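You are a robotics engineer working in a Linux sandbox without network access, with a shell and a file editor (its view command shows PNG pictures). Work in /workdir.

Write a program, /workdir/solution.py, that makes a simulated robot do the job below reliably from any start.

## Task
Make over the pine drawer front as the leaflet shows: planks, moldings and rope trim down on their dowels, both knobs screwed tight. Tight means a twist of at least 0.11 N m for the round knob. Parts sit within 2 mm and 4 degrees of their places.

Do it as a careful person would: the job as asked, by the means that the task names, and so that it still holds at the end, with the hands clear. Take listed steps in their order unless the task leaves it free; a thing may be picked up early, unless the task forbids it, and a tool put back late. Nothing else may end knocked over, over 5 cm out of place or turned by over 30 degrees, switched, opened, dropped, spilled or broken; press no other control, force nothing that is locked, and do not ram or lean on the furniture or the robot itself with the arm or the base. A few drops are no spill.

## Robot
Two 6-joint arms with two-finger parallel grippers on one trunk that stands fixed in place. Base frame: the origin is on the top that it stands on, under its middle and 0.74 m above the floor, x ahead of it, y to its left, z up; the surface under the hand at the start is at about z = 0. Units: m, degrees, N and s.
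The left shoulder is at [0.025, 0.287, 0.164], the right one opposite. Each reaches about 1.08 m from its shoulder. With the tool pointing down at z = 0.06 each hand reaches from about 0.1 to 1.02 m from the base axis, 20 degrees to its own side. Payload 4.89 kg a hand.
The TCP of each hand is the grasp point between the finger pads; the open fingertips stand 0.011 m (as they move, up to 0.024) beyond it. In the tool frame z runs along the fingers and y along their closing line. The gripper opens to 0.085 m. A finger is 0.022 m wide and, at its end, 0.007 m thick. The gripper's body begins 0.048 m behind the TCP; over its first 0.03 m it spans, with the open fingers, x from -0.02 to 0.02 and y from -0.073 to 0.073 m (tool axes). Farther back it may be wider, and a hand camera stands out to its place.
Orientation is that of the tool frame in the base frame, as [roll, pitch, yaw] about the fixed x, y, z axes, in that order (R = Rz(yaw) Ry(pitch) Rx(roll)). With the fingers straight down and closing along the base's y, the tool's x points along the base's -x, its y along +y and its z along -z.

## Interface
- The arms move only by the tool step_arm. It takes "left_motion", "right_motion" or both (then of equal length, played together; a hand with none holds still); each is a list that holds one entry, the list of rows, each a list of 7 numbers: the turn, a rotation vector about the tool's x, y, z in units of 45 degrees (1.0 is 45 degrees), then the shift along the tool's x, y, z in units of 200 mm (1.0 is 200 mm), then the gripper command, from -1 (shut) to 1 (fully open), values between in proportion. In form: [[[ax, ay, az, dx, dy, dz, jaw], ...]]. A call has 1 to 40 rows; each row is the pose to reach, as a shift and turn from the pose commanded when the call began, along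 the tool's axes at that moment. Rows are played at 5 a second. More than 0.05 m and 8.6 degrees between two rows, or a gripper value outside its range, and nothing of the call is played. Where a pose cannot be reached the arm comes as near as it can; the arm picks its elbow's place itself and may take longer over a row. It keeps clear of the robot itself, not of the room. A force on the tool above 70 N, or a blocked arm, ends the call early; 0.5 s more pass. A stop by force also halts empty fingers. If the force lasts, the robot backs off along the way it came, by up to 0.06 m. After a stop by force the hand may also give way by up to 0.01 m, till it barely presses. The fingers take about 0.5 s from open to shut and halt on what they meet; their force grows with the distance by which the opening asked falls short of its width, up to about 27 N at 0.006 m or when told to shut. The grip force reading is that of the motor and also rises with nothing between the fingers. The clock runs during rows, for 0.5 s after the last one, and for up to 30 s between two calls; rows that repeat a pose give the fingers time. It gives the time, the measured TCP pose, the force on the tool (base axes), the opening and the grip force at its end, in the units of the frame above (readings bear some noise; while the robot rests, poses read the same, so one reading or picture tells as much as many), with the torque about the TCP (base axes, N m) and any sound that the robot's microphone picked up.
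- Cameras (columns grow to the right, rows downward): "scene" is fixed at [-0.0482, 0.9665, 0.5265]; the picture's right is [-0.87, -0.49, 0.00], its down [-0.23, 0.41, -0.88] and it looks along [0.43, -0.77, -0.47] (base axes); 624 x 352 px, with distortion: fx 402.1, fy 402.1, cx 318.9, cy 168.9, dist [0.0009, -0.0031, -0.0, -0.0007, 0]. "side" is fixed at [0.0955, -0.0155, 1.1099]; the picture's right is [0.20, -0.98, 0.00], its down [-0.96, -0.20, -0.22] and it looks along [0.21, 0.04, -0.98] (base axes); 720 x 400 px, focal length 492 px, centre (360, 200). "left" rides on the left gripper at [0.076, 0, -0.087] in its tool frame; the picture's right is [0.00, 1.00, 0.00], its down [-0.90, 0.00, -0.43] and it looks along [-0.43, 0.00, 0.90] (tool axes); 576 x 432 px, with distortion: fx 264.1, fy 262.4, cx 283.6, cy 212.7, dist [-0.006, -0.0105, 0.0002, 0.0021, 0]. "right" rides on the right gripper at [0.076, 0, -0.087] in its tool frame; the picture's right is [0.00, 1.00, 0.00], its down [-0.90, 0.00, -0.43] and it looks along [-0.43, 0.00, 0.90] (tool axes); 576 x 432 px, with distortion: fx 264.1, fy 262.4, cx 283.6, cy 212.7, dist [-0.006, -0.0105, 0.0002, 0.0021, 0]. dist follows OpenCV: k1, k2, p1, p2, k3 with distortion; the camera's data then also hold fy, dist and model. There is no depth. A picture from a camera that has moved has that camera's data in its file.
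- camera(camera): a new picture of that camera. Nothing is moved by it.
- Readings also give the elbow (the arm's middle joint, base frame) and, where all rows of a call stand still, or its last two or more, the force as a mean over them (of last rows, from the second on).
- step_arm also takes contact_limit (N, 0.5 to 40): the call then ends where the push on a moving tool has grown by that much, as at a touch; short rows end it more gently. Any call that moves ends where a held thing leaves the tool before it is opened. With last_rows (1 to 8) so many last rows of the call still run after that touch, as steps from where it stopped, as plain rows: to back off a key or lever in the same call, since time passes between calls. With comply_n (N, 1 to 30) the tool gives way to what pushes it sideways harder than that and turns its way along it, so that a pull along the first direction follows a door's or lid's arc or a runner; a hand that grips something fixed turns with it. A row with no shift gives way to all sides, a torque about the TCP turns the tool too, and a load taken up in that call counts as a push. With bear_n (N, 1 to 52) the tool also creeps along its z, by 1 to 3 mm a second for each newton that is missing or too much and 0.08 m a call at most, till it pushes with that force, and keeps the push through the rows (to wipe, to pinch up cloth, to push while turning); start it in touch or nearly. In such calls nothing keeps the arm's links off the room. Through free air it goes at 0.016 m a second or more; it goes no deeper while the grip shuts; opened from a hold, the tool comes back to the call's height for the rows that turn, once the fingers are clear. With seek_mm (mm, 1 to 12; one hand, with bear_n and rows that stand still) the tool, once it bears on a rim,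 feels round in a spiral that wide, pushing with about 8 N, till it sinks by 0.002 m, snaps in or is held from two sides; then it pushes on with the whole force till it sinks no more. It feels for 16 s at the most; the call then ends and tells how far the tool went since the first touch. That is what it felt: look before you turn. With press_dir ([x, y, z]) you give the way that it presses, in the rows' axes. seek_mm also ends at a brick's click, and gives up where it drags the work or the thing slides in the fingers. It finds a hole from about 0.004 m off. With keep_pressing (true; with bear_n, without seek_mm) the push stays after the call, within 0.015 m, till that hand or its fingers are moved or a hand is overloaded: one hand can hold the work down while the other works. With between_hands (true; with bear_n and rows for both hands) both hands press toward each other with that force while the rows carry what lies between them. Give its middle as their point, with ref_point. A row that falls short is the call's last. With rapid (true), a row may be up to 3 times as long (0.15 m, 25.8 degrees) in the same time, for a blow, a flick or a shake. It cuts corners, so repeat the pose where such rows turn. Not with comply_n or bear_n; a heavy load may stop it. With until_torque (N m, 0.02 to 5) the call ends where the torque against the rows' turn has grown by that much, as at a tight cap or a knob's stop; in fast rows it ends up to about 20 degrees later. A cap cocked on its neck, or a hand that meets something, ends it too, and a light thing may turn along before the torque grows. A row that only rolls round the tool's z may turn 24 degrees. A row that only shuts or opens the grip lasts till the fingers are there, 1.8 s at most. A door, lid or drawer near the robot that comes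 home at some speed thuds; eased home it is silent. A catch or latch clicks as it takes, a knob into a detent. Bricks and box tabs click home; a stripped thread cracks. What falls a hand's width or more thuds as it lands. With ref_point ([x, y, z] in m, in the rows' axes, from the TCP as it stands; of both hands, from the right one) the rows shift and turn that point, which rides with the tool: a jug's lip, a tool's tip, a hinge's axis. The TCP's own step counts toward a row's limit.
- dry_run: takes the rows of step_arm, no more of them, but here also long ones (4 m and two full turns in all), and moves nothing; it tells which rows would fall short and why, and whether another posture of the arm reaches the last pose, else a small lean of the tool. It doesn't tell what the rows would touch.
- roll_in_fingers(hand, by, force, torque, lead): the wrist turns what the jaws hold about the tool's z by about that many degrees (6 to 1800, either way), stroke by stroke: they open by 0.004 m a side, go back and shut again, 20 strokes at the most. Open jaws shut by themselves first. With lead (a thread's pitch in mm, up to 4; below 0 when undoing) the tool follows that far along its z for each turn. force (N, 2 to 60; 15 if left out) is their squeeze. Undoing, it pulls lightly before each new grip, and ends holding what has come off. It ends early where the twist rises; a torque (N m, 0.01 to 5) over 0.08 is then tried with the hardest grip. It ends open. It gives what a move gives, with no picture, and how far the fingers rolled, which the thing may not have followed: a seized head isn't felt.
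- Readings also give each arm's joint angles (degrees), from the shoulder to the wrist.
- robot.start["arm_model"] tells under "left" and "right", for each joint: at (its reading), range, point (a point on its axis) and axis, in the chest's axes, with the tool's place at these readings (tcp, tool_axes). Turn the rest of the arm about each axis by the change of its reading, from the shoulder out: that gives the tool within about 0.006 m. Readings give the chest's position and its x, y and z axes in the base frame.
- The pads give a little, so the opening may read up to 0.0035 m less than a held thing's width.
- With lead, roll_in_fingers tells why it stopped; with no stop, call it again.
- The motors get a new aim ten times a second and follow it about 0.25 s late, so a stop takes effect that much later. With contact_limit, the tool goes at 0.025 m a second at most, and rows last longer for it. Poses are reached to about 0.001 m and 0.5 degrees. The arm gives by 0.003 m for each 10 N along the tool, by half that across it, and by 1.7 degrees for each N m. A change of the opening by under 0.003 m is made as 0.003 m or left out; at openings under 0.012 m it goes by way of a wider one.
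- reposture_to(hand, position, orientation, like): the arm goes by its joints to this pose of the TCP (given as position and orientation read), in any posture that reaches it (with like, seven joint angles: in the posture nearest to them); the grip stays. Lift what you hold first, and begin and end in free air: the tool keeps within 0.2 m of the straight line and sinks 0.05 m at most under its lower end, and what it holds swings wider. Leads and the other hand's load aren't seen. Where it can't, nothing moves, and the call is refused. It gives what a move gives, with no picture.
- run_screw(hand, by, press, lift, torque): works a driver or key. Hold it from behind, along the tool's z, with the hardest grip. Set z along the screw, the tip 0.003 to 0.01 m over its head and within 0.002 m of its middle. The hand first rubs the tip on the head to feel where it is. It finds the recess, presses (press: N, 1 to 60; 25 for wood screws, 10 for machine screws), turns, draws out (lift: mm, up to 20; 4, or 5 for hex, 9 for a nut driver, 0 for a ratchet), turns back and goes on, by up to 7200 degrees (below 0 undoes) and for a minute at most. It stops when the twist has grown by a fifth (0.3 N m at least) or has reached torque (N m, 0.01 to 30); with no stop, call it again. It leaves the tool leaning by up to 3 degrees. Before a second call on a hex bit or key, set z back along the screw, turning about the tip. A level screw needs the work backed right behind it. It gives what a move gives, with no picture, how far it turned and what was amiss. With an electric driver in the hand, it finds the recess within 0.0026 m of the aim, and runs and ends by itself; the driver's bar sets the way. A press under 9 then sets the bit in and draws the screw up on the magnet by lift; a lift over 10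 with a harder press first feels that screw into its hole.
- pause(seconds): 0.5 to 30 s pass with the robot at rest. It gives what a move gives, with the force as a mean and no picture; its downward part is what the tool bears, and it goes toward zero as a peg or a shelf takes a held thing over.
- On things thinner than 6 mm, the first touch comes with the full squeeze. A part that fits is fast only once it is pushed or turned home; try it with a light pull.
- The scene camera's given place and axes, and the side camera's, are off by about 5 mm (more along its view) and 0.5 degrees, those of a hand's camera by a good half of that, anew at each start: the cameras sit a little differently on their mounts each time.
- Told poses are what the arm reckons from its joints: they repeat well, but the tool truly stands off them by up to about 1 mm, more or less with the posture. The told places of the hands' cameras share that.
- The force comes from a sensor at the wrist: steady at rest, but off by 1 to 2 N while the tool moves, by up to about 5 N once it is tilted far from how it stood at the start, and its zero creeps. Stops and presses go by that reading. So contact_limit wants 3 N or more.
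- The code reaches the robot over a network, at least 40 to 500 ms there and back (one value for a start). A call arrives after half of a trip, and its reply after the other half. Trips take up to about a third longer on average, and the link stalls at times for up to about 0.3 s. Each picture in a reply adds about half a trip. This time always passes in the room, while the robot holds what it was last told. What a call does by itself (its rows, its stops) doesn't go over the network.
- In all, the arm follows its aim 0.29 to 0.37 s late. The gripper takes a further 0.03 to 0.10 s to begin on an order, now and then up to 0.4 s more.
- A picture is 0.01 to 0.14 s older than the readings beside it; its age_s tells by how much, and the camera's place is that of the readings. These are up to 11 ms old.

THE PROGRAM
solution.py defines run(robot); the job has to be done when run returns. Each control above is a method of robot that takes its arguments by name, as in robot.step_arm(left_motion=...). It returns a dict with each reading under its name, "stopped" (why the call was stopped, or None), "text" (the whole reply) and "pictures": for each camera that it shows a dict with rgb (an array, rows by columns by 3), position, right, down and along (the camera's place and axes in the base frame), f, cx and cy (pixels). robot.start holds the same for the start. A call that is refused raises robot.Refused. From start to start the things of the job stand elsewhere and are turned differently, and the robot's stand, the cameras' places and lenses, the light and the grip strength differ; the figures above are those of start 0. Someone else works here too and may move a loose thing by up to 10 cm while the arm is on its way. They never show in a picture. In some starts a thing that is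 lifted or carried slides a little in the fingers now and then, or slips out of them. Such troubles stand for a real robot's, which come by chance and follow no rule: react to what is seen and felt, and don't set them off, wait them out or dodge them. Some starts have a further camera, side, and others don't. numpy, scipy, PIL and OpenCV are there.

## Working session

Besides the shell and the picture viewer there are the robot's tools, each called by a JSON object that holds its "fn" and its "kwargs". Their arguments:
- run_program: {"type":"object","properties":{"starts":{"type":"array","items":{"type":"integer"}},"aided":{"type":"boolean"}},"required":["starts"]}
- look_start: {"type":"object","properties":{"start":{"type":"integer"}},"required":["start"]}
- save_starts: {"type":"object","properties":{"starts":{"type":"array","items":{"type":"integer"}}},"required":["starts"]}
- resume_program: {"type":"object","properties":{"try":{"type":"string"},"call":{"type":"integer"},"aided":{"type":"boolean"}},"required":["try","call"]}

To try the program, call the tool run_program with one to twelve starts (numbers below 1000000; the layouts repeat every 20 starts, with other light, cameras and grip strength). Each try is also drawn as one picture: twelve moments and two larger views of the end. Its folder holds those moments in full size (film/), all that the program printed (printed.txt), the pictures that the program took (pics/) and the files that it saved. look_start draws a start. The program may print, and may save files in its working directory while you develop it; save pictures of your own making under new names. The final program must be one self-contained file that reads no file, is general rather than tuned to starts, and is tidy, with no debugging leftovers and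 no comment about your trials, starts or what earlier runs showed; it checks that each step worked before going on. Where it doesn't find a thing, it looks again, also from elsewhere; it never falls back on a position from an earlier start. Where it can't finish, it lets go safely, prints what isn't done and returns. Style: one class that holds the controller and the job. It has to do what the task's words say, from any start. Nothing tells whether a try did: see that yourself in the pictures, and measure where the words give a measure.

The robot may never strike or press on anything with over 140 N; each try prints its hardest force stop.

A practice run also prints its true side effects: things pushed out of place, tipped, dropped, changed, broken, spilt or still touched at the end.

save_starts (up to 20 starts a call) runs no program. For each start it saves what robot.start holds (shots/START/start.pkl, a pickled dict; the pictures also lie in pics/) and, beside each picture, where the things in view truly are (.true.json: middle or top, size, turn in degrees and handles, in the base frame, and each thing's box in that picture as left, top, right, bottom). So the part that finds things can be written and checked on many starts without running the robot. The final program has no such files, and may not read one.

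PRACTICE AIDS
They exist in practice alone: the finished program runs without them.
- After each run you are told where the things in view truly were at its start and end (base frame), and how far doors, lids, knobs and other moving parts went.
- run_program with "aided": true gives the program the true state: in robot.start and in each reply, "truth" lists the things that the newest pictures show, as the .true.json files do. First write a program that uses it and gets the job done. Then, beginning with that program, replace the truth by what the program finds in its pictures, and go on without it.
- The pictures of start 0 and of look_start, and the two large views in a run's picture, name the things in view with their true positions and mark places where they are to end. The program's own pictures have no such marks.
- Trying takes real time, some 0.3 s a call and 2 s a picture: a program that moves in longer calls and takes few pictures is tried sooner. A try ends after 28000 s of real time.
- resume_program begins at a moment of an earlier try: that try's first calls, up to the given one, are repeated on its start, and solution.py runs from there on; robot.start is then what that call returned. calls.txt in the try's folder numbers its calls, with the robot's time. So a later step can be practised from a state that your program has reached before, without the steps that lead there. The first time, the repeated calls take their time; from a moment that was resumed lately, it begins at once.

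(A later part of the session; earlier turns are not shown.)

{"fn": "run_program", "kwargs": {"starts": [140,141,142,143,144,145,146,147,148,149]}}

```text
start 140: the program ran to its end; ended at 1690 s after 677 calls; force stops 0; side effects: none; picture: runs/052_start140/film.png
truly, at the start (base frame, m): pine drawer front middle [0.298, 0.073, 0.028], turned -89.0 degrees; long molding middle [0.429, 0.075, 0.018], turned -89.0 degrees; long molding middle [0.483, 0.077, 0.018], turned 91.0 degrees; short molding middle [0.298, -0.147, 0.018], turned -179.0 degrees; short molding middle [0.299, -0.203, 0.018], turned 1.0 degrees; drilled plank middle [0.345, 0.369, 0.015], turned 1.0 degrees; dark plank middle [0.346, 0.302, 0.015], turned 1.0 degrees; dark plank middle [0.356, 0.532, 0.014], turned 13.0 degrees; rope trim middle [0.371, -0.271, 0.017], turned 1.0 degrees; round knob middle [0.433, -0.145, 0.026], turned -89.0 degrees; round knob middle [0.435, -0.206, 0.026], turned -89.0 degrees; drawer front leaflet middle [0.678, 0.113, 0.133], turned -89.0 degrees; drawer front work board middle [0.363, 0.074, 0.005], turned -89.0 degrees
truly, at the end (base frame, m): pine drawer front middle [0.296, 0.069, 0.028], turned -89.0 degrees; long molding middle [0.368, 0.07, 0.036], turned 91.0 degrees; long molding middle [0.239, 0.068, 0.036], turned -89.0 degrees; short molding middle [0.301, 0.228, 0.036], turned -179.0 degrees; short molding middle [0.306, -0.09, 0.036], turned 1.0 degrees; drilled plank middle [0.304, 0.069, 0.033], turned -89.0 degrees; dark plank middle [0.339, 0.07, 0.033], turned -89.0 degrees; dark plank middle [0.269, 0.069, 0.033], turned -89.0 degrees; rope trim middle [0.22, 0.068, 0.035], turned 91.0 degrees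; round knob middle [0.303, 0.154, 0.056], turned -140.0 degrees; round knob middle [0.305, -0.016, 0.056], turned -63.0 degrees
dark plank: the dark plank lay askew and is laid flat first
dark plank: stopped in row 11 (left hand): the held thing left the tool; the commanded pose is now the measured one
dark plank: the dark plank lay askew and is laid flat first
The drawer front is made over.

start 141: the program ran to its end; ended at 1347 s after 547 calls; force stops 0; side effects: none; picture: runs/052_start141/film.png
truly, at the start (base frame, m): pine drawer front middle [0.297, 0.081, 0.028], turned -93.0 degrees; long molding middle [0.427, 0.074, 0.018], turned -93.0 degrees; long molding middle [0.481, 0.072, 0.018], turned 87.0 degrees; short molding middle [0.28, -0.138, 0.018], turned 177.0 degrees; short molding middle [0.277, -0.194, 0.018], turned -3.0 degrees; drilled plank middle [0.365, 0.373, 0.015], turned -3.0 degrees; dark plank middle [0.361, 0.306, 0.015], turned -3.0 degrees; dark plank middle [0.368, 0.44, 0.015], turned -3.0 degrees; rope trim middle [0.344, -0.267, 0.017], turned -3.0 degrees; round knob middle [0.415, -0.145, 0.026], turned -93.0 degrees; round knob middle [0.412, -0.207, 0.026], turned -93.0 degrees; drawer front leaflet middle [0.673, 0.071, 0.133], turned -90.0 degrees; drawer front work board middle [0.361, 0.078, 0.005], turned -93.0 degrees
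truly, at the end (base frame, m): pine drawer front middle [0.294, 0.079, 0.028], turned -93.0 degrees; long molding middle [0.366, 0.074, 0.036], turned 87.0 degrees; long molding middle [0.238, 0.082, 0.036], turned -93.0 degrees; short molding middle [0.311, 0.237, 0.036], turned 177.0 degrees; short molding middle [0.293, -0.081, 0.036], turned -3.0 degrees; drilled plank middle [0.302, 0.079, 0.033], turned -93.0 degrees; dark plank middle [0.337, 0.076, 0.033], turned -93.0 degrees; dark plank middle [0.267, 0.08, 0.033], turned -93.0 degrees; rope trim middle [0.219, 0.083, 0.035], turned 87.0 degrees; round knob middle [0.307, 0.163, 0.056], turned -143.0 degrees; round knob middle [0.297, -0.007, 0.056], turned -65.0 degrees
drilled plank: the drilled plank has moved
The drawer front is made over.

start 142: the program ran to its end; ended at 1194 s after 521 calls; force stops 0; side effects: none; picture: runs/052_start142/film.png
truly, at the start (base frame, m): pine drawer front middle [0.307, 0.055, 0.028], turned 87.0 degrees; long molding middle [0.454, 0.1, 0.018], turned -86.0 degrees; long molding middle [0.506, 0.076, 0.018], turned 90.0 degrees; short molding middle [0.317, -0.144, 0.018], turned -180.0 degrees; short molding middle [0.317, -0.199, 0.018], turned 0.0 degrees; drilled plank middle [0.375, 0.371, 0.015], turned 0.0 degrees; dark plank middle [0.375, 0.304, 0.015], turned 0.0 degrees; dark plank middle [0.375, 0.438, 0.015], turned 0.0 degrees; rope trim middle [0.387, -0.269, 0.017], turned 0.0 degrees; round knob middle [0.452, -0.144, 0.026], turned -90.0 degrees; round knob middle [0.452, -0.206, 0.026], turned -90.0 degrees; drawer front leaflet middle [0.682, 0.076, 0.133], turned -90.0 degrees; drawer front work board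 middle [0.387, 0.076, 0.005], turned -90.0 degrees
truly, at the end (base frame, m): pine drawer front middle [0.304, 0.053, 0.028], turned 87.0 degrees; long molding middle [0.232, 0.057, 0.036], turned -93.0 degrees; long molding middle [0.36, 0.051, 0.036], turned 87.0 degrees; short molding middle [0.305, 0.212, 0.036], turned 177.0 degrees; short molding middle [0.288, -0.105, 0.036], turned -3.0 degrees; drilled plank middle [0.297, 0.054, 0.033], turned -93.0 degrees; dark plank middle [0.262, 0.055, 0.033], turned -93.0 degrees; dark plank middle [0.331, 0.052, 0.033], turned -93.0 degrees; rope trim middle [0.38, 0.05, 0.035], turned 87.0 degrees; round knob middle [0.292, -0.031, 0.056], turned -3.0 degrees; round knob middle [0.301, 0.138, 0.056], turned -111.0 degrees
knob: the drawer front is not where it was
The drawer front is made over.

start 143: the program ran to its end; ended at 1303 s after 510 calls; force stops 0; side effects: none; picture: runs/052_start143/film.png
truly, at the start (base frame, m): pine drawer front middle [0.31, 0.02, 0.028], turned -91.0 degrees; long molding middle [0.44, 0.018, 0.018], turned -91.0 degrees; long molding middle [0.507, -0.061, 0.018], turned 94.0 degrees; short molding middle [0.301, -0.2, 0.018], turned 179.0 degrees; short molding middle [0.301, -0.255, 0.018], turned -1.0 degrees; drilled plank middle [0.367, 0.314, 0.015], turned -1.0 degrees; dark plank middle [0.366, 0.247, 0.015], turned -1.0 degrees; dark plank middle [0.368, 0.381, 0.015], turned -1.0 degrees; rope trim middle [0.369, -0.326, 0.017], turned -1.0 degrees; round knob middle [0.436, -0.202, 0.026], turned -91.0 degrees; round knob middle [0.432, -0.28, 0.026], turned -20.0 degrees; drawer front leaflet middle [0.682, 0.01, 0.133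], turned -90.0 degrees; drawer front work board middle [0.375, 0.019, 0.005], turned -91.0 degrees
truly, at the end (base frame, m): pine drawer front middle [0.305, 0.019, 0.028], turned -91.0 degrees; long molding middle [0.378, 0.017, 0.036], turned 89.0 degrees; long molding middle [0.25, 0.02, 0.036], turned -91.0 degrees; short molding middle [0.31, -0.141, 0.036], turned -1.0 degrees; short molding middle [0.317, 0.177, 0.036], turned 179.0 degrees; drilled plank middle [0.313, 0.018, 0.033], turned -91.0 degrees; dark plank middle [0.278, 0.019, 0.033], turned -91.0 degrees; dark plank middle [0.349, 0.017, 0.033], turned -91.0 degrees; rope trim middle [0.23, 0.02, 0.035], turned 89.0 degrees; round knob middle [0.311, -0.067, 0.056], turned -85.0 degrees; round knob middle [0.315, 0.103, 0.056], turned -45.0 degrees
The drawer front is made over.

start 144: the program ran to its end; ended at 1321 s after 565 calls; force stops 0; side effects: none; picture: runs/052_start144/film.png
truly, at the start (base frame, m): pine drawer front middle [0.325, 0.022, 0.028], turned -91.0 degrees; long molding middle [0.456, 0.021, 0.018], turned -91.0 degrees; long molding middle [0.509, 0.02, 0.018], turned 89.0 degrees; short molding middle [0.318, -0.198, 0.018], turned 179.0 degrees; short molding middle [0.317, -0.253, 0.018], turned -1.0 degrees; drilled plank middle [0.382, 0.316, 0.015], turned -1.0 degrees; dark plank middle [0.381, 0.249, 0.015], turned -1.0 degrees; dark plank middle [0.382, 0.383, 0.015], turned -1.0 degrees; rope trim middle [0.386, -0.324, 0.017], turned -1.0 degrees; round knob middle [0.453, -0.199, 0.026], turned -91.0 degrees; round knob middle [0.452, -0.261, 0.026], turned -91.0 degrees; drawer front leaflet middle [0.684, 0.039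, 0.133], turned -90.0 degrees; drawer front work board middle [0.39, 0.021, 0.005], turned -91.0 degrees
truly, at the end (base frame, m): pine drawer front middle [0.322, 0.02, 0.028], turned -91.0 degrees; long molding middle [0.395, 0.019, 0.036], turned 89.0 degrees; long molding middle [0.266, 0.021, 0.036], turned -91.0 degrees; short molding middle [0.328, -0.139, 0.036], turned -1.0 degrees; short molding middle [0.333, 0.179, 0.036], turned 179.0 degrees; drilled plank middle [0.33, 0.02, 0.033], turned -91.0 degrees; dark plank middle [0.366, 0.02, 0.033], turned -91.0 degrees; dark plank middle [0.295, 0.021, 0.033], turned -91.0 degrees; rope trim middle [0.247, 0.022, 0.035], turned 89.0 degrees; round knob middle [0.329, -0.065, 0.056], turned -76.0 degrees; round knob middle [0.332, 0.105, 0.056], turned -115.0 degrees
dark plank: the dark plank has moved
dark plank: stopped in row 4 (left hand): the held thing left the tool; the commanded pose is now the measured one
The drawer front is made over.

start 145: the program ran to its end; ended at 1268 s after 508 calls; force stops 0; side effects: none; picture: runs/052_start145/film.png
truly, at the start (base frame, m): pine drawer front middle [0.304, 0.072, 0.028], turned -89.0 degrees; long molding middle [0.434, 0.076, 0.018], turned -89.0 degrees; long molding middle [0.488, 0.077, 0.018], turned 91.0 degrees; short molding middle [0.304, -0.148, 0.018], turned -179.0 degrees; short molding middle [0.306, -0.203, 0.018], turned 1.0 degrees; drilled plank middle [0.349, 0.369, 0.015], turned 1.0 degrees; dark plank middle [0.351, 0.302, 0.015], turned 1.0 degrees; dark plank middle [0.347, 0.499, 0.015], turned 160.0 degrees; rope trim middle [0.377, -0.271, 0.017], turned 1.0 degrees; round knob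 middle [0.439, -0.144, 0.026], turned -89.0 degrees; round knob middle [0.441, -0.206, 0.026], turned -89.0 degrees; drawer front leaflet middle [0.682, 0.076, 0.133], turned -90.0 degrees; drawer front work board middle [0.368, 0.074, 0.005], turned -89.0 degrees
truly, at the end (base frame, m): pine drawer front middle [0.3, 0.071, 0.028], turned -89.0 degrees; long molding middle [0.373, 0.072, 0.036], turned 91.0 degrees; long molding middle [0.245, 0.07, 0.036], turned -89.0 degrees; short molding middle [0.306, 0.23, 0.036], turned -179.0 degrees; short molding middle [0.311, -0.089, 0.036], turned 1.0 degrees; drilled plank middle [0.308, 0.071, 0.033], turned -89.0 degrees; dark plank middle [0.344, 0.071, 0.033], turned -89.0 degrees; dark plank middle [0.273, 0.07, 0.033], turned 91.0 degrees; rope trim middle [0.225, 0.069, 0.035], turned 91.0 degrees; round knob middle [0.307, 0.156, 0.056], turned -154.0 degrees; round knob middle [0.31, -0.014, 0.056], turned -77.0 degrees
The drawer front is made over.

start 146: the program ran to its end; ended at 1273 s after 518 calls; force stops 0; side effects: none; picture: runs/052_start146/film.png
truly, at the start (base frame, m): pine drawer front middle [0.292, 0.07, 0.028], turned -90.0 degrees; long molding middle [0.423, 0.069, 0.018], turned -90.0 degrees; long molding middle [0.476, 0.069, 0.018], turned 90.0 degrees; short molding middle [0.286, -0.15, 0.018], turned 180.0 degrees; short molding middle [0.285, -0.205, 0.018], turned 0.0 degrees; drilled plank middle [0.347, 0.365, 0.015], turned 0.0 degrees; dark plank middle [0.347, 0.298, 0.015], turned 0.0 degrees; dark plank middle [0.348, 0.432, 0.015], turned 0.0 degrees; rope trim middle [0.355, -0.275, 0.017], turned 0.0 degrees; round knob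 middle [0.421, -0.151, 0.026], turned -90.0 degrees; round knob middle [0.42, -0.213, 0.026], turned -90.0 degrees; drawer front leaflet middle [0.679, 0.047, 0.133], turned -89.0 degrees; drawer front work board middle [0.357, 0.07, 0.005], turned -90.0 degrees
truly, at the end (base frame, m): pine drawer front middle [0.29, 0.069, 0.028], turned -91.0 degrees; long molding middle [0.234, 0.069, 0.036], turned -91.0 degrees; long molding middle [0.363, 0.068, 0.036], turned 89.0 degrees; short molding middle [0.297, -0.09, 0.036], turned -1.0 degrees; short molding middle [0.3, 0.228, 0.036], turned 179.0 degrees; drilled plank middle [0.299, 0.069, 0.033], turned -91.0 degrees; dark plank middle [0.333, 0.068, 0.033], turned -91.0 degrees; dark plank middle [0.263, 0.069, 0.033], turned -91.0 degrees; rope trim middle [0.215, 0.07, 0.035], turned 89.0 degrees; round knob middle [0.299, 0.154, 0.056], turned -141.0 degrees; round knob middle [0.297, -0.016, 0.056], turned -78.0 degrees
The drawer front is made over.

start 147: the program ran to its end; ended at 1234 s after 546 calls; force stops 0; side effects: none; picture: runs/052_start147/film.png
truly, at the start (base frame, m): pine drawer front middle [0.272, 0.076, 0.028], turned -90.0 degrees; long molding middle [0.403, 0.076, 0.018], turned -90.0 degrees; long molding middle [0.449, 0.057, 0.018], turned 93.0 degrees; short molding middle [0.267, -0.144, 0.018], turned -180.0 degrees; short molding middle [0.267, -0.199, 0.018], turned 0.0 degrees; drilled plank middle [0.325, 0.371, 0.015], turned 0.0 degrees; dark plank middle [0.325, 0.304, 0.015], turned 0.0 degrees; dark plank middle [0.325, 0.438, 0.015], turned 0.0 degrees; rope trim middle [0.337, -0.269, 0.017], turned 0.0 degrees; round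 knob middle [0.402, -0.144, 0.026], turned -90.0 degrees; round knob middle [0.417, -0.204, 0.026], turned -69.0 degrees; drawer front leaflet middle [0.628, 0.069, 0.133], turned -90.0 degrees; drawer front work board middle [0.337, 0.076, 0.005], turned -90.0 degrees
truly, at the end (base frame, m): pine drawer front middle [0.269, 0.073, 0.028], turned -90.0 degrees; long molding middle [0.213, 0.072, 0.036], turned -90.0 degrees; long molding middle [0.341, 0.073, 0.036], turned 90.0 degrees; short molding middle [0.277, 0.232, 0.036], turned -180.0 degrees; short molding middle [0.278, -0.086, 0.036], turned 0.0 degrees; drilled plank middle [0.277, 0.072, 0.033], turned -90.0 degrees; dark plank middle [0.313, 0.072, 0.033], turned -90.0 degrees; dark plank middle [0.242, 0.073, 0.033], turned -90.0 degrees; rope trim middle [0.194, 0.072, 0.035], turned 90.0 degrees; round knob middle [0.277, 0.158, 0.056], turned -107.0 degrees; round knob middle [0.277, -0.012, 0.056], turned -41.0 degrees
rope trim: the rope trim has moved
The drawer front is made over.

start 148: the program ran to its end; ended at 1230 s after 517 calls; force stops 0; side effects: none; picture: runs/052_start148/film.png
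truly, at the start (base frame, m): pine drawer front middle [0.322, 0.076, 0.028], turned -90.0 degrees; long molding middle [0.453, 0.076, 0.018], turned -90.0 degrees; long molding middle [0.506, 0.076, 0.018], turned 90.0 degrees; short molding middle [0.317, -0.144, 0.018], turned -180.0 degrees; short molding middle [0.317, -0.199, 0.018], turned 0.0 degrees; drilled plank middle [0.375, 0.371, 0.015], turned 0.0 degrees; dark plank middle [0.375, 0.304, 0.015], turned 0.0 degrees; dark plank middle [0.382, 0.474, 0.015], turned 161.0 degrees; rope trim middle [0.387, -0.269, 0.017], turned 0.0 degrees; round knob middle [0.452, -0.144, 0.026], turned -90.0 degrees; round knob middle [0.452, -0.206, 0.026], turned -90.0 degrees; drawer front leaflet middle [0.677, 0.081, 0.133], turned -89.0 degrees; drawer front work board middle [0.387, 0.076, 0.005], turned -90.0 degrees
truly, at the end (base frame, m): pine drawer front middle [0.319, 0.074, 0.028], turned -90.0 degrees; long molding middle [0.392, 0.074, 0.036], turned 90.0 degrees; long molding middle [0.263, 0.074, 0.036], turned -90.0 degrees; short molding middle [0.328, -0.085, 0.036], turned 0.0 degrees; short molding middle [0.327, 0.234, 0.036], turned 180.0 degrees; drilled plank middle [0.327, 0.074, 0.033], turned -90.0 degrees; dark plank middle [0.363, 0.074, 0.033], turned -90.0 degrees; dark plank middle [0.293, 0.074, 0.033], turned 90.0 degrees; rope trim middle [0.244, 0.075, 0.035], turned 90.0 degrees; round knob middle [0.328, 0.159, 0.056], turned 3.0 degrees; round knob middle [0.327, -0.011, 0.056], turned -125.0 degrees
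The drawer front is made over.

start 149: the program ran to its end; ended at 1335 s after 508 calls; force stops 0; side effects: none; picture: runs/052_start149/film.png
truly, at the start (base frame, m): pine drawer front middle [0.293, 0.072, 0.028], turned -91.0 degrees; long molding middle [0.424, 0.07, 0.018], turned -91.0 degrees; long molding middle [0.478, 0.07, 0.018], turned 89.0 degrees; short molding middle [0.286, -0.148, 0.018], turned 179.0 degrees; short molding middle [0.285, -0.203, 0.018], turned -1.0 degrees; drilled plank middle [0.35, 0.366, 0.015], turned -1.0 degrees; dark plank middle [0.349, 0.299, 0.015], turned -1.0 degrees; dark plank middle [0.35, 0.433, 0.015], turned -1.0 degrees; rope trim middle [0.374, -0.263, 0.017], turned 178.0 degrees; round knob middle [0.421, -0.149, 0.026], turned -91.0 degrees; round knob middle [0.42, -0.211, 0.026], turned -91.0 degrees; drawer front leaflet middle [0.667, 0.064, 0.133], turned -88.0 degrees; drawer front work board middle [0.358, 0.071, 0.005], turned -91.0 degrees
truly, at the end (base frame, m): pine drawer front middle [0.292, 0.071, 0.028], turned -91.0 degrees; long molding middle [0.364, 0.069, 0.036], turned 89.0 degrees; long molding middle [0.236, 0.072, 0.036], turned -91.0 degrees; short molding middle [0.296, -0.088, 0.036], turned -1.0 degrees; short molding middle [0.304, 0.23, 0.036], turned 179.0 degrees; drilled plank middle [0.3, 0.071, 0.033], turned -92.0 degrees; dark plank middle [0.335, 0.07, 0.033], turned -91.0 degrees; dark plank middle [0.265, 0.071, 0.033], turned -91.0 degrees; rope trim middle [0.217, 0.072, 0.035], turned -92.0 degrees; round knob middle [0.302, 0.156, 0.056], turned -142.0 degrees; round knob middle [0.298, -0.014, 0.056], turned -64.0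 degrees
The drawer front is made over.
```

View /workdir/runs/051_start133/film.png

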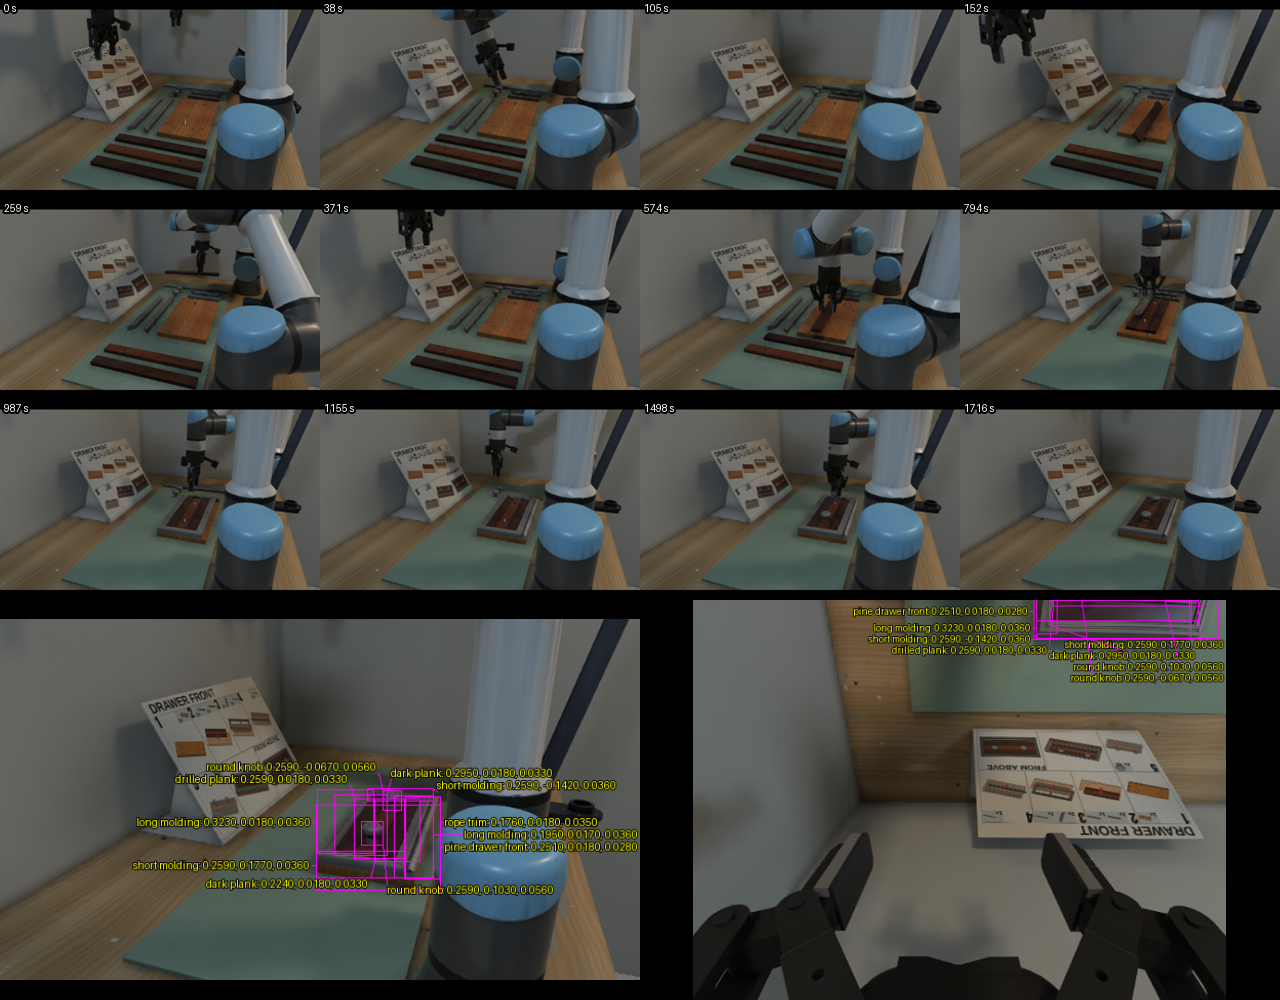

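{"fn": "run_program", "kwargs": {"starts": [150,151,152,153,154,155,156,157,158,159]}}

```text
start 150: the program ran to its end; ended at 1204 s after 508 calls; force stops 0; side effects: none; picture: runs/053_start150/film.png
truly, at the start (base frame, m): pine drawer front middle [0.272, 0.076, 0.028], turned -90.0 degrees; long molding middle [0.403, 0.076, 0.018], turned -90.0 degrees; long molding middle [0.456, 0.076, 0.018], turned 90.0 degrees; short molding middle [0.267, -0.144, 0.018], turned -180.0 degrees; short molding middle [0.267, -0.199, 0.018], turned 0.0 degrees; drilled plank middle [0.325, 0.371, 0.015], turned 0.0 degrees; dark plank middle [0.325, 0.304, 0.015], turned 0.0 degrees; dark plank middle [0.325, 0.438, 0.015], turned 0.0 degrees; rope trim middle [0.337, -0.269, 0.017], turned 0.0 degrees; round knob middle [0.402, -0.144, 0.026], turned -90.0 degrees; round knob middle [0.417, -0.202, 0.026], turned 129.0 degrees; drawer front leaflet middle [0.633, 0.101, 0.133], turned -90.0 degrees
truly, at the end (base frame, m): pine drawer front middle [0.271, 0.075, 0.028], turned -90.0 degrees; long molding middle [0.343, 0.076, 0.036], turned 90.0 degrees; long molding middle [0.215, 0.076, 0.036], turned -90.0 degrees; short molding middle [0.279, 0.235, 0.036], turned 180.0 degrees; short molding middle [0.278, -0.084, 0.036], turned 0.0 degrees; drilled plank middle [0.279, 0.075, 0.033], turned -90.0 degrees; dark plank middle [0.314, 0.076, 0.033], turned -90.0 degrees; dark plank middle [0.243, 0.075, 0.033], turned -90.0 degrees; rope trim middle [0.195, 0.076, 0.035], turned 90.0 degrees; round knob middle [0.279, 0.16, 0.056], turned -124.0 degrees; round knob middle [0.278, -0.01, 0.056], turned 173.0 degrees
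The drawer front is made over.

start 151: the program ran to its end; ended at 1292 s after 543 calls; force stops 0; side effects: none; picture: runs/053_start151/film.png
truly, at the start (base frame, m): pine drawer front middle [0.314, 0.071, 0.028], turned -91.0 degrees; long molding middle [0.445, 0.069, 0.018], turned -91.0 degrees; long molding middle [0.498, 0.069, 0.018], turned 89.0 degrees; short molding middle [0.307, -0.149, 0.018], turned 179.0 degrees; short molding middle [0.307, -0.205, 0.018], turned -1.0 degrees; drilled plank middle [0.37, 0.365, 0.015], turned -1.0 degrees; dark plank middle [0.369, 0.298, 0.015], turned -1.0 degrees; dark plank middle [0.371, 0.432, 0.015], turned -1.0 degrees; rope trim middle [0.376, -0.275, 0.017], turned -1.0 degrees; round knob middle [0.451, -0.152, 0.026], turned -1.0 degrees; round knob middle [0.442, -0.213, 0.026], turned -91.0 degrees; drawer front leaflet middle [0.68, 0.102, 0.133], turned -89.0 degrees; drawer front work board middle [0.379, 0.07, 0.005], turned -91.0 degrees
truly, at the end (base frame, m): pine drawer front middle [0.311, 0.069, 0.028], turned -91.0 degrees; long molding middle [0.383, 0.068, 0.036], turned 89.0 degrees; long molding middle [0.256, 0.071, 0.036], turned -91.0 degrees; short molding middle [0.317, -0.09, 0.036], turned -1.0 degrees; short molding middle [0.322, 0.228, 0.036], turned 179.0 degrees; drilled plank middle [0.32, 0.069, 0.033], turned -91.0 degrees; dark plank middle [0.354, 0.069, 0.033], turned -91.0 degrees; dark plank middle [0.284, 0.07, 0.033], turned -91.0 degrees; rope trim middle [0.236, 0.07, 0.035], turned 89.0 degrees; round knob middle [0.321, 0.154, 0.056], turned -8.0 degrees; round knob middle [0.318, -0.016, 0.056], turned -80.0 degrees
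rope trim: the rope trim has moved
The drawer front is made over.

start 152: the program ran to its end; ended at 1411 s after 609 calls; force stops 0; side effects: none; picture: runs/053_start152/film.png
truly, at the start (base frame, m): pine drawer front middle [0.266, 0.069, 0.028], turned -89.0 degrees; long molding middle [0.397, 0.071, 0.018], turned -89.0 degrees; long molding middle [0.45, 0.071, 0.018], turned 91.0 degrees; short molding middle [0.264, -0.151, 0.018], turned -179.0 degrees; short molding middle [0.265, -0.206, 0.018], turned 1.0 degrees; drilled plank middle [0.315, 0.365, 0.015], turned 1.0 degrees; dark plank middle [0.316, 0.298, 0.015], turned 1.0 degrees; dark plank middle [0.314, 0.432, 0.015], turned 1.0 degrees; rope trim middle [0.336, -0.275, 0.017], turned 1.0 degrees; round knob middle [0.399, -0.149, 0.026], turned -89.0 degrees; round knob middle [0.413, -0.218, 0.026], turned 51.0 degrees; drawer front leaflet middle [0.632, 0.076, 0.133], turned -90.0 degrees; drawer front work board middle [0.331, 0.07, 0.005], turned -89.0 degrees
truly, at the end (base frame, m): pine drawer front middle [0.264, 0.066, 0.028], turned -89.0 degrees; long molding middle [0.336, 0.067, 0.036], turned 90.0 degrees; long molding middle [0.208, 0.066, 0.036], turned -89.0 degrees; short molding middle [0.27, 0.225, 0.036], turned -179.0 degrees; short molding middle [0.273, -0.093, 0.036], turned 0.0 degrees; drilled plank middle [0.272, 0.067, 0.033], turned -89.0 degrees; dark plank middle [0.307, 0.067, 0.033], turned -89.0 degrees; dark plank middle [0.237, 0.066, 0.033], turned -90.0 degrees; rope trim middle [0.188, 0.065, 0.035], turned 91.0 degrees; round knob middle [0.271, 0.151, 0.056], turned -127.0 degrees; round knob middle [0.273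, -0.019, 0.056], turned 65.0 degrees
rope trim: stopped in row 5 (right hand): the held thing left the tool; the commanded pose is now the measured one
rope trim: the rope trim lay askew and is laid flat first
knob: the drawer front is not where it was
The drawer front is made over.

start 153: the program ran to its end; ended at 1297 s after 565 calls; force stops 0; side effects: none; picture: runs/053_start153/film.png
truly, at the start (base frame, m): pine drawer front middle [0.254, 0.02, 0.028], turned -90.0 degrees; long molding middle [0.384, 0.02, 0.018], turned -90.0 degrees; long molding middle [0.438, 0.021, 0.018], turned 90.0 degrees; short molding middle [0.249, -0.2, 0.018], turned -180.0 degrees; short molding middle [0.249, -0.255, 0.018], turned 0.0 degrees; drilled plank middle [0.306, 0.315, 0.015], turned 0.0 degrees; dark plank middle [0.306, 0.248, 0.015], turned 0.0 degrees; dark plank middle [0.306, 0.382, 0.015], turned 0.0 degrees; rope trim middle [0.319, -0.325, 0.017], turned 0.0 degrees; round knob middle [0.384, -0.2, 0.026], turned -90.0 degrees; round knob middle [0.384, -0.262, 0.026], turned -90.0 degrees; drawer front leaflet middle [0.632, -0.068, 0.133], turned -90.0 degrees; drawer front work board middle [0.319, 0.02, 0.005], turned -90.0 degrees
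truly, at the end (base frame, m): pine drawer front middle [0.251, 0.018, 0.028], turned -90.0 degrees; long molding middle [0.323, 0.019, 0.036], turned 90.0 degrees; long molding middle [0.195, 0.019, 0.036], turned -90.0 degrees; short molding middle [0.259, -0.14, 0.036], turned 0.0 degrees; short molding middle [0.259, 0.178, 0.036], turned 180.0 degrees; drilled plank middle [0.259, 0.018, 0.033], turned -90.0 degrees; dark plank middle [0.224, 0.018, 0.033], turned -90.0 degrees; dark plank middle [0.294, 0.019, 0.033], turned -90.0 degrees; rope trim middle [0.175, 0.018, 0.035], turned 90.0 degrees; round knob middle [0.259, 0.103, 0.056], turned -79.0 degrees; round knob middle [0.259, -0.067, 0.056], turned -88.0 degrees
dark plank: the dark plank has moved
The drawer front is made over.

start 154: the program ran to its end; ended at 1386 s after 586 calls; force stops 0; side effects: none; picture: runs/053_start154/film.png
truly, at the start (base frame, m): pine drawer front middle [0.298, 0.076, 0.028], turned -90.0 degrees; long molding middle [0.429, 0.075, 0.018], turned -90.0 degrees; long molding middle [0.482, 0.075, 0.018], turned 90.0 degrees; short molding middle [0.292, -0.144, 0.018], turned 180.0 degrees; short molding middle [0.292, -0.199, 0.018], turned 0.0 degrees; drilled plank middle [0.353, 0.371, 0.015], turned 0.0 degrees; dark plank middle [0.352, 0.304, 0.015], turned 0.0 degrees; dark plank middle [0.353, 0.438, 0.015], turned 0.0 degrees; rope trim middle [0.361, -0.269, 0.017], turned 0.0 degrees; round knob middle [0.427, -0.145, 0.026], turned -90.0 degrees; round knob middle [0.418, -0.224, 0.026], turned 89.0 degrees; drawer front leaflet middle [0.667, 0.046, 0.133], turned -86.0 degrees; drawer front work board middle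 [0.363, 0.076, 0.005], turned -90.0 degrees
truly, at the end (base frame, m): pine drawer front middle [0.296, 0.074, 0.028], turned -90.0 degrees; long molding middle [0.24, 0.074, 0.036], turned -90.0 degrees; long molding middle [0.368, 0.074, 0.036], turned 90.0 degrees; short molding middle [0.305, 0.233, 0.036], turned 180.0 degrees; short molding middle [0.303, -0.085, 0.036], turned 0.0 degrees; drilled plank middle [0.304, 0.074, 0.033], turned -90.0 degrees; dark plank middle [0.269, 0.075, 0.033], turned -90.0 degrees; dark plank middle [0.339, 0.074, 0.033], turned -90.0 degrees; rope trim middle [0.221, 0.075, 0.035], turned 90.0 degrees; round knob middle [0.305, 0.159, 0.056], turned 10.0 degrees; round knob middle [0.303, -0.011, 0.056], turned 119.0 degrees
dark plank: the dark plank has moved
short molding: stopped in row 5 (right hand): the held thing left the tool; the commanded pose is now the measured one
The drawer front is made over.

start 155: the program ran to its end; ended at 1352 s after 604 calls; force stops 0; side effects: none; picture: runs/053_start155/film.png
truly, at the start (base frame, m): pine drawer front middle [0.315, 0.073, 0.028], turned -91.0 degrees; long molding middle [0.446, 0.07, 0.018], turned -91.0 degrees; long molding middle [0.499, 0.07, 0.018], turned 89.0 degrees; short molding middle [0.306, -0.147, 0.018], turned 179.0 degrees; short molding middle [0.287, -0.198, 0.018], turned -170.0 degrees; drilled plank middle [0.373, 0.367, 0.015], turned -1.0 degrees; dark plank middle [0.372, 0.3, 0.015], turned -1.0 degrees; dark plank middle [0.374, 0.434, 0.015], turned -1.0 degrees; rope trim middle [0.374, -0.273, 0.017], turned -1.0 degrees; round knob middle [0.441, -0.149, 0.026], turned -91.0 degrees; round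 knob middle [0.44, -0.211, 0.026], turned -91.0 degrees; drawer front leaflet middle [0.682, 0.076, 0.133], turned -90.0 degrees; drawer front work board middle [0.38, 0.072, 0.005], turned -91.0 degrees
truly, at the end (base frame, m): pine drawer front middle [0.311, 0.07, 0.028], turned -91.0 degrees; long molding middle [0.384, 0.068, 0.036], turned 89.0 degrees; long molding middle [0.255, 0.071, 0.036], turned -91.0 degrees; short molding middle [0.316, -0.089, 0.036], turned -1.0 degrees; short molding middle [0.322, 0.229, 0.036], turned 179.0 degrees; drilled plank middle [0.319, 0.07, 0.033], turned -91.0 degrees; dark plank middle [0.355, 0.069, 0.033], turned -91.0 degrees; dark plank middle [0.285, 0.07, 0.033], turned -91.0 degrees; rope trim middle [0.236, 0.071, 0.035], turned 89.0 degrees; round knob middle [0.321, 0.155, 0.056], turned -19.0 degrees; round knob middle [0.318, -0.015, 0.056], turned -51.0 degrees
dark plank: the dark plank has moved
dark plank: the dark plank lay askew and is laid flat first
The drawer front is made over.

start 156: the program ran to its end; ended at 1255 s after 515 calls; force stops 0; side effects: none; picture: runs/053_start156/film.png
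truly, at the start (base frame, m): pine drawer front middle [0.277, 0.025, 0.028], turned -90.0 degrees; long molding middle [0.407, 0.024, 0.018], turned -90.0 degrees; long molding middle [0.461, 0.024, 0.018], turned 90.0 degrees; short molding middle [0.271, -0.195, 0.018], turned 180.0 degrees; short molding middle [0.27, -0.25, 0.018], turned 0.0 degrees; drilled plank middle [0.331, 0.32, 0.015], turned 0.0 degrees; dark plank middle [0.331, 0.253, 0.015], turned 0.0 degrees; dark plank middle [0.327, 0.458, 0.015], turned 10.0 degrees; rope trim middle [0.34, -0.32, 0.017], turned 0.0 degrees; round knob middle [0.406, -0.196, 0.026], turned -90.0 degrees; round knob middle [0.405, -0.258, 0.026], turned -90.0 degrees; drawer front leaflet middle [0.632, 0.026, 0.133], turned -90.0 degrees; drawer front work board middle [0.342, 0.025, 0.005], turned -90.0 degrees
truly, at the end (base frame, m): pine drawer front middle [0.273, 0.023, 0.028], turned -91.0 degrees; long molding middle [0.346, 0.022, 0.036], turned 89.0 degrees; long molding middle [0.217, 0.024, 0.036], turned -91.0 degrees; short molding middle [0.279, -0.136, 0.036], turned -1.0 degrees; short molding middle [0.284, 0.182, 0.036], turned 179.0 degrees; drilled plank middle [0.281, 0.023, 0.033], turned -91.0 degrees; dark plank middle [0.246, 0.024, 0.033], turned -91.0 degrees; dark plank middle [0.316, 0.022, 0.033], turned -91.0 degrees; rope trim middle [0.198, 0.024, 0.035], turned 89.0 degrees; round knob middle [0.283, 0.108, 0.056], turned 24.0 degrees; round knob middle [0.28, -0.062, 0.056], turned -143.0 degrees
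The drawer front is made over.

start 157: the program ran to its end; ended at 1367 s after 590 calls; force stops 0; side effects: none; picture: runs/053_start157/film.png
truly, at the start (base frame, m): pine drawer front middle [0.322, 0.076, 0.028], turned -90.0 degrees; long molding middle [0.453, 0.076, 0.018], turned -90.0 degrees; long molding middle [0.507, 0.091, 0.018], turned 85.0 degrees; short molding middle [0.317, -0.144, 0.018], turned -180.0 degrees; short molding middle [0.317, -0.199, 0.018], turned 0.0 degrees; drilled plank middle [0.375, 0.371, 0.015], turned 0.0 degrees; dark plank middle [0.375, 0.304, 0.015], turned 0.0 degrees; dark plank middle [0.375, 0.438, 0.015], turned 0.0 degrees; rope trim middle [0.387, -0.269, 0.017], turned 0.0 degrees; round knob middle [0.452, -0.144, 0.026], turned -90.0 degrees; round knob middle [0.452, -0.206, 0.026], turned -90.0 degrees; drawer front leaflet middle [0.679, 0.108, 0.133], turned -92.0 degrees; drawer front work board middle [0.387, 0.076, 0.005], turned -90.0 degrees
truly, at the end (base frame, m): pine drawer front middle [0.32, 0.075, 0.028], turned -90.0 degrees; long molding middle [0.392, 0.074, 0.036], turned 90.0 degrees; long molding middle [0.264, 0.076, 0.036], turned -90.0 degrees; short molding middle [0.329, 0.234, 0.036], turned 180.0 degrees; short molding middle [0.327, -0.084, 0.036], turned 0.0 degrees; drilled plank middle [0.328, 0.075, 0.033], turned -90.0 degrees; dark plank middle [0.363, 0.074, 0.033], turned -90.0 degrees; dark plank middle [0.293, 0.075, 0.033], turned -90.0 degrees; rope trim middle [0.245, 0.076, 0.035], turned 89.0 degrees; round knob middle [0.329, 0.16, 0.056], turned -156.0 degrees; round knob middle [0.327, -0.01, 0.056], turned -66.0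 degrees
drilled plank: the drilled plank has moved
drilled plank: stopped in row 6 (left hand): the held thing left the tool; the commanded pose is now the measured one
The drawer front is made over.

start 158: the program ran to its end; ended at 1412 s after 644 calls; force stops 0; side effects: none; picture: runs/053_start158/film.png
truly, at the start (base frame, m): pine drawer front middle [0.296, -0.025, 0.028], turned -90.0 degrees; long molding middle [0.427, -0.024, 0.018], turned -90.0 degrees; long molding middle [0.48, -0.024, 0.018], turned 90.0 degrees; short molding middle [0.293, -0.245, 0.018], turned -180.0 degrees; short molding middle [0.294, -0.301, 0.018], turned 0.0 degrees; drilled plank middle [0.347, 0.27, 0.015], turned 0.0 degrees; dark plank middle [0.347, 0.203, 0.015], turned 0.0 degrees; dark plank middle [0.346, 0.337, 0.015], turned 0.0 degrees; rope trim middle [0.364, -0.37, 0.017], turned 0.0 degrees; round knob middle [0.428, -0.244, 0.026], turned -90.0 degrees; round knob middle [0.429, -0.306, 0.026], turned -90.0 degrees; drawer front leaflet middle [0.673, -0.008, 0.133], turned -93.0 degrees; drawer front work board middle [0.361, -0.025, 0.005], turned -90.0 degrees
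truly, at the end (base frame, m): pine drawer front middle [0.292, -0.028, 0.028], turned -90.0 degrees; long molding middle [0.365, -0.028, 0.036], turned 90.0 degrees; long molding middle [0.237, -0.027, 0.036], turned -90.0 degrees; short molding middle [0.3, -0.187, 0.036], turned 0.0 degrees; short molding middle [0.301, 0.131, 0.036], turned -180.0 degrees; drilled plank middle [0.301, -0.028, 0.033], turned 90.0 degrees; dark plank middle [0.265, -0.028, 0.033], turned -90.0 degrees; dark plank middle [0.335, -0.028, 0.033], turned -90.0 degrees; rope trim middle [0.217, -0.027, 0.035], turned 90.0 degrees; round knob middle [0.301, 0.057, 0.056], turned -131.0 degrees; round knob middle [0.3, -0.113, 0.056], turned 4.0 degrees
dark plank: the dark plank has moved
drilled plank: stopped in row 4 (left hand): the held thing left the tool; the commanded pose is now the measured one
drilled plank: the drilled plank lay askew and is laid flat first
knob: the drawer front is not where it was
The drawer front is made over.

start 159: the program ran to its end; ended at 1231 s after 500 calls; force stops 0; side effects: none; picture: runs/053_start159/film.png
truly, at the start (base frame, m): pine drawer front middle [0.306, 0.071, 0.028], turned -88.0 degrees; long molding middle [0.437, 0.075, 0.018], turned -88.0 degrees; long molding middle [0.49, 0.076, 0.018], turned 92.0 degrees; short molding middle [0.307, -0.149, 0.018], turned -178.0 degrees; short molding middle [0.309, -0.204, 0.018], turned 2.0 degrees; drilled plank middle [0.351, 0.367, 0.015], turned 2.0 degrees; dark plank middle [0.353, 0.3, 0.015], turned 2.0 degrees; dark plank middle [0.349, 0.434, 0.015], turned 2.0 degrees; rope trim middle [0.381, -0.272, 0.017], turned 2.0 degrees; round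 knob middle [0.442, -0.145, 0.026], turned -88.0 degrees; round knob middle [0.444, -0.207, 0.026], turned -88.0 degrees; drawer front leaflet middle [0.678, 0.163, 0.133], turned -88.0 degrees; drawer front work board middle [0.371, 0.073, 0.005], turned -88.0 degrees
truly, at the end (base frame, m): pine drawer front middle [0.305, 0.07, 0.028], turned -89.0 degrees; long molding middle [0.377, 0.071, 0.036], turned 91.0 degrees; long molding middle [0.249, 0.069, 0.036], turned -89.0 degrees; short molding middle [0.31, 0.229, 0.036], turned -179.0 degrees; short molding middle [0.316, -0.089, 0.036], turned 1.0 degrees; drilled plank middle [0.313, 0.07, 0.033], turned -89.0 degrees; dark plank middle [0.348, 0.071, 0.033], turned -89.0 degrees; dark plank middle [0.278, 0.069, 0.033], turned -89.0 degrees; rope trim middle [0.229, 0.068, 0.035], turned 91.0 degrees; round knob middle [0.311, 0.155, 0.056], turned -5.0 degrees; round knob middle [0.314, -0.015, 0.056], turned -63.0 degrees
The drawer front is made over.
```

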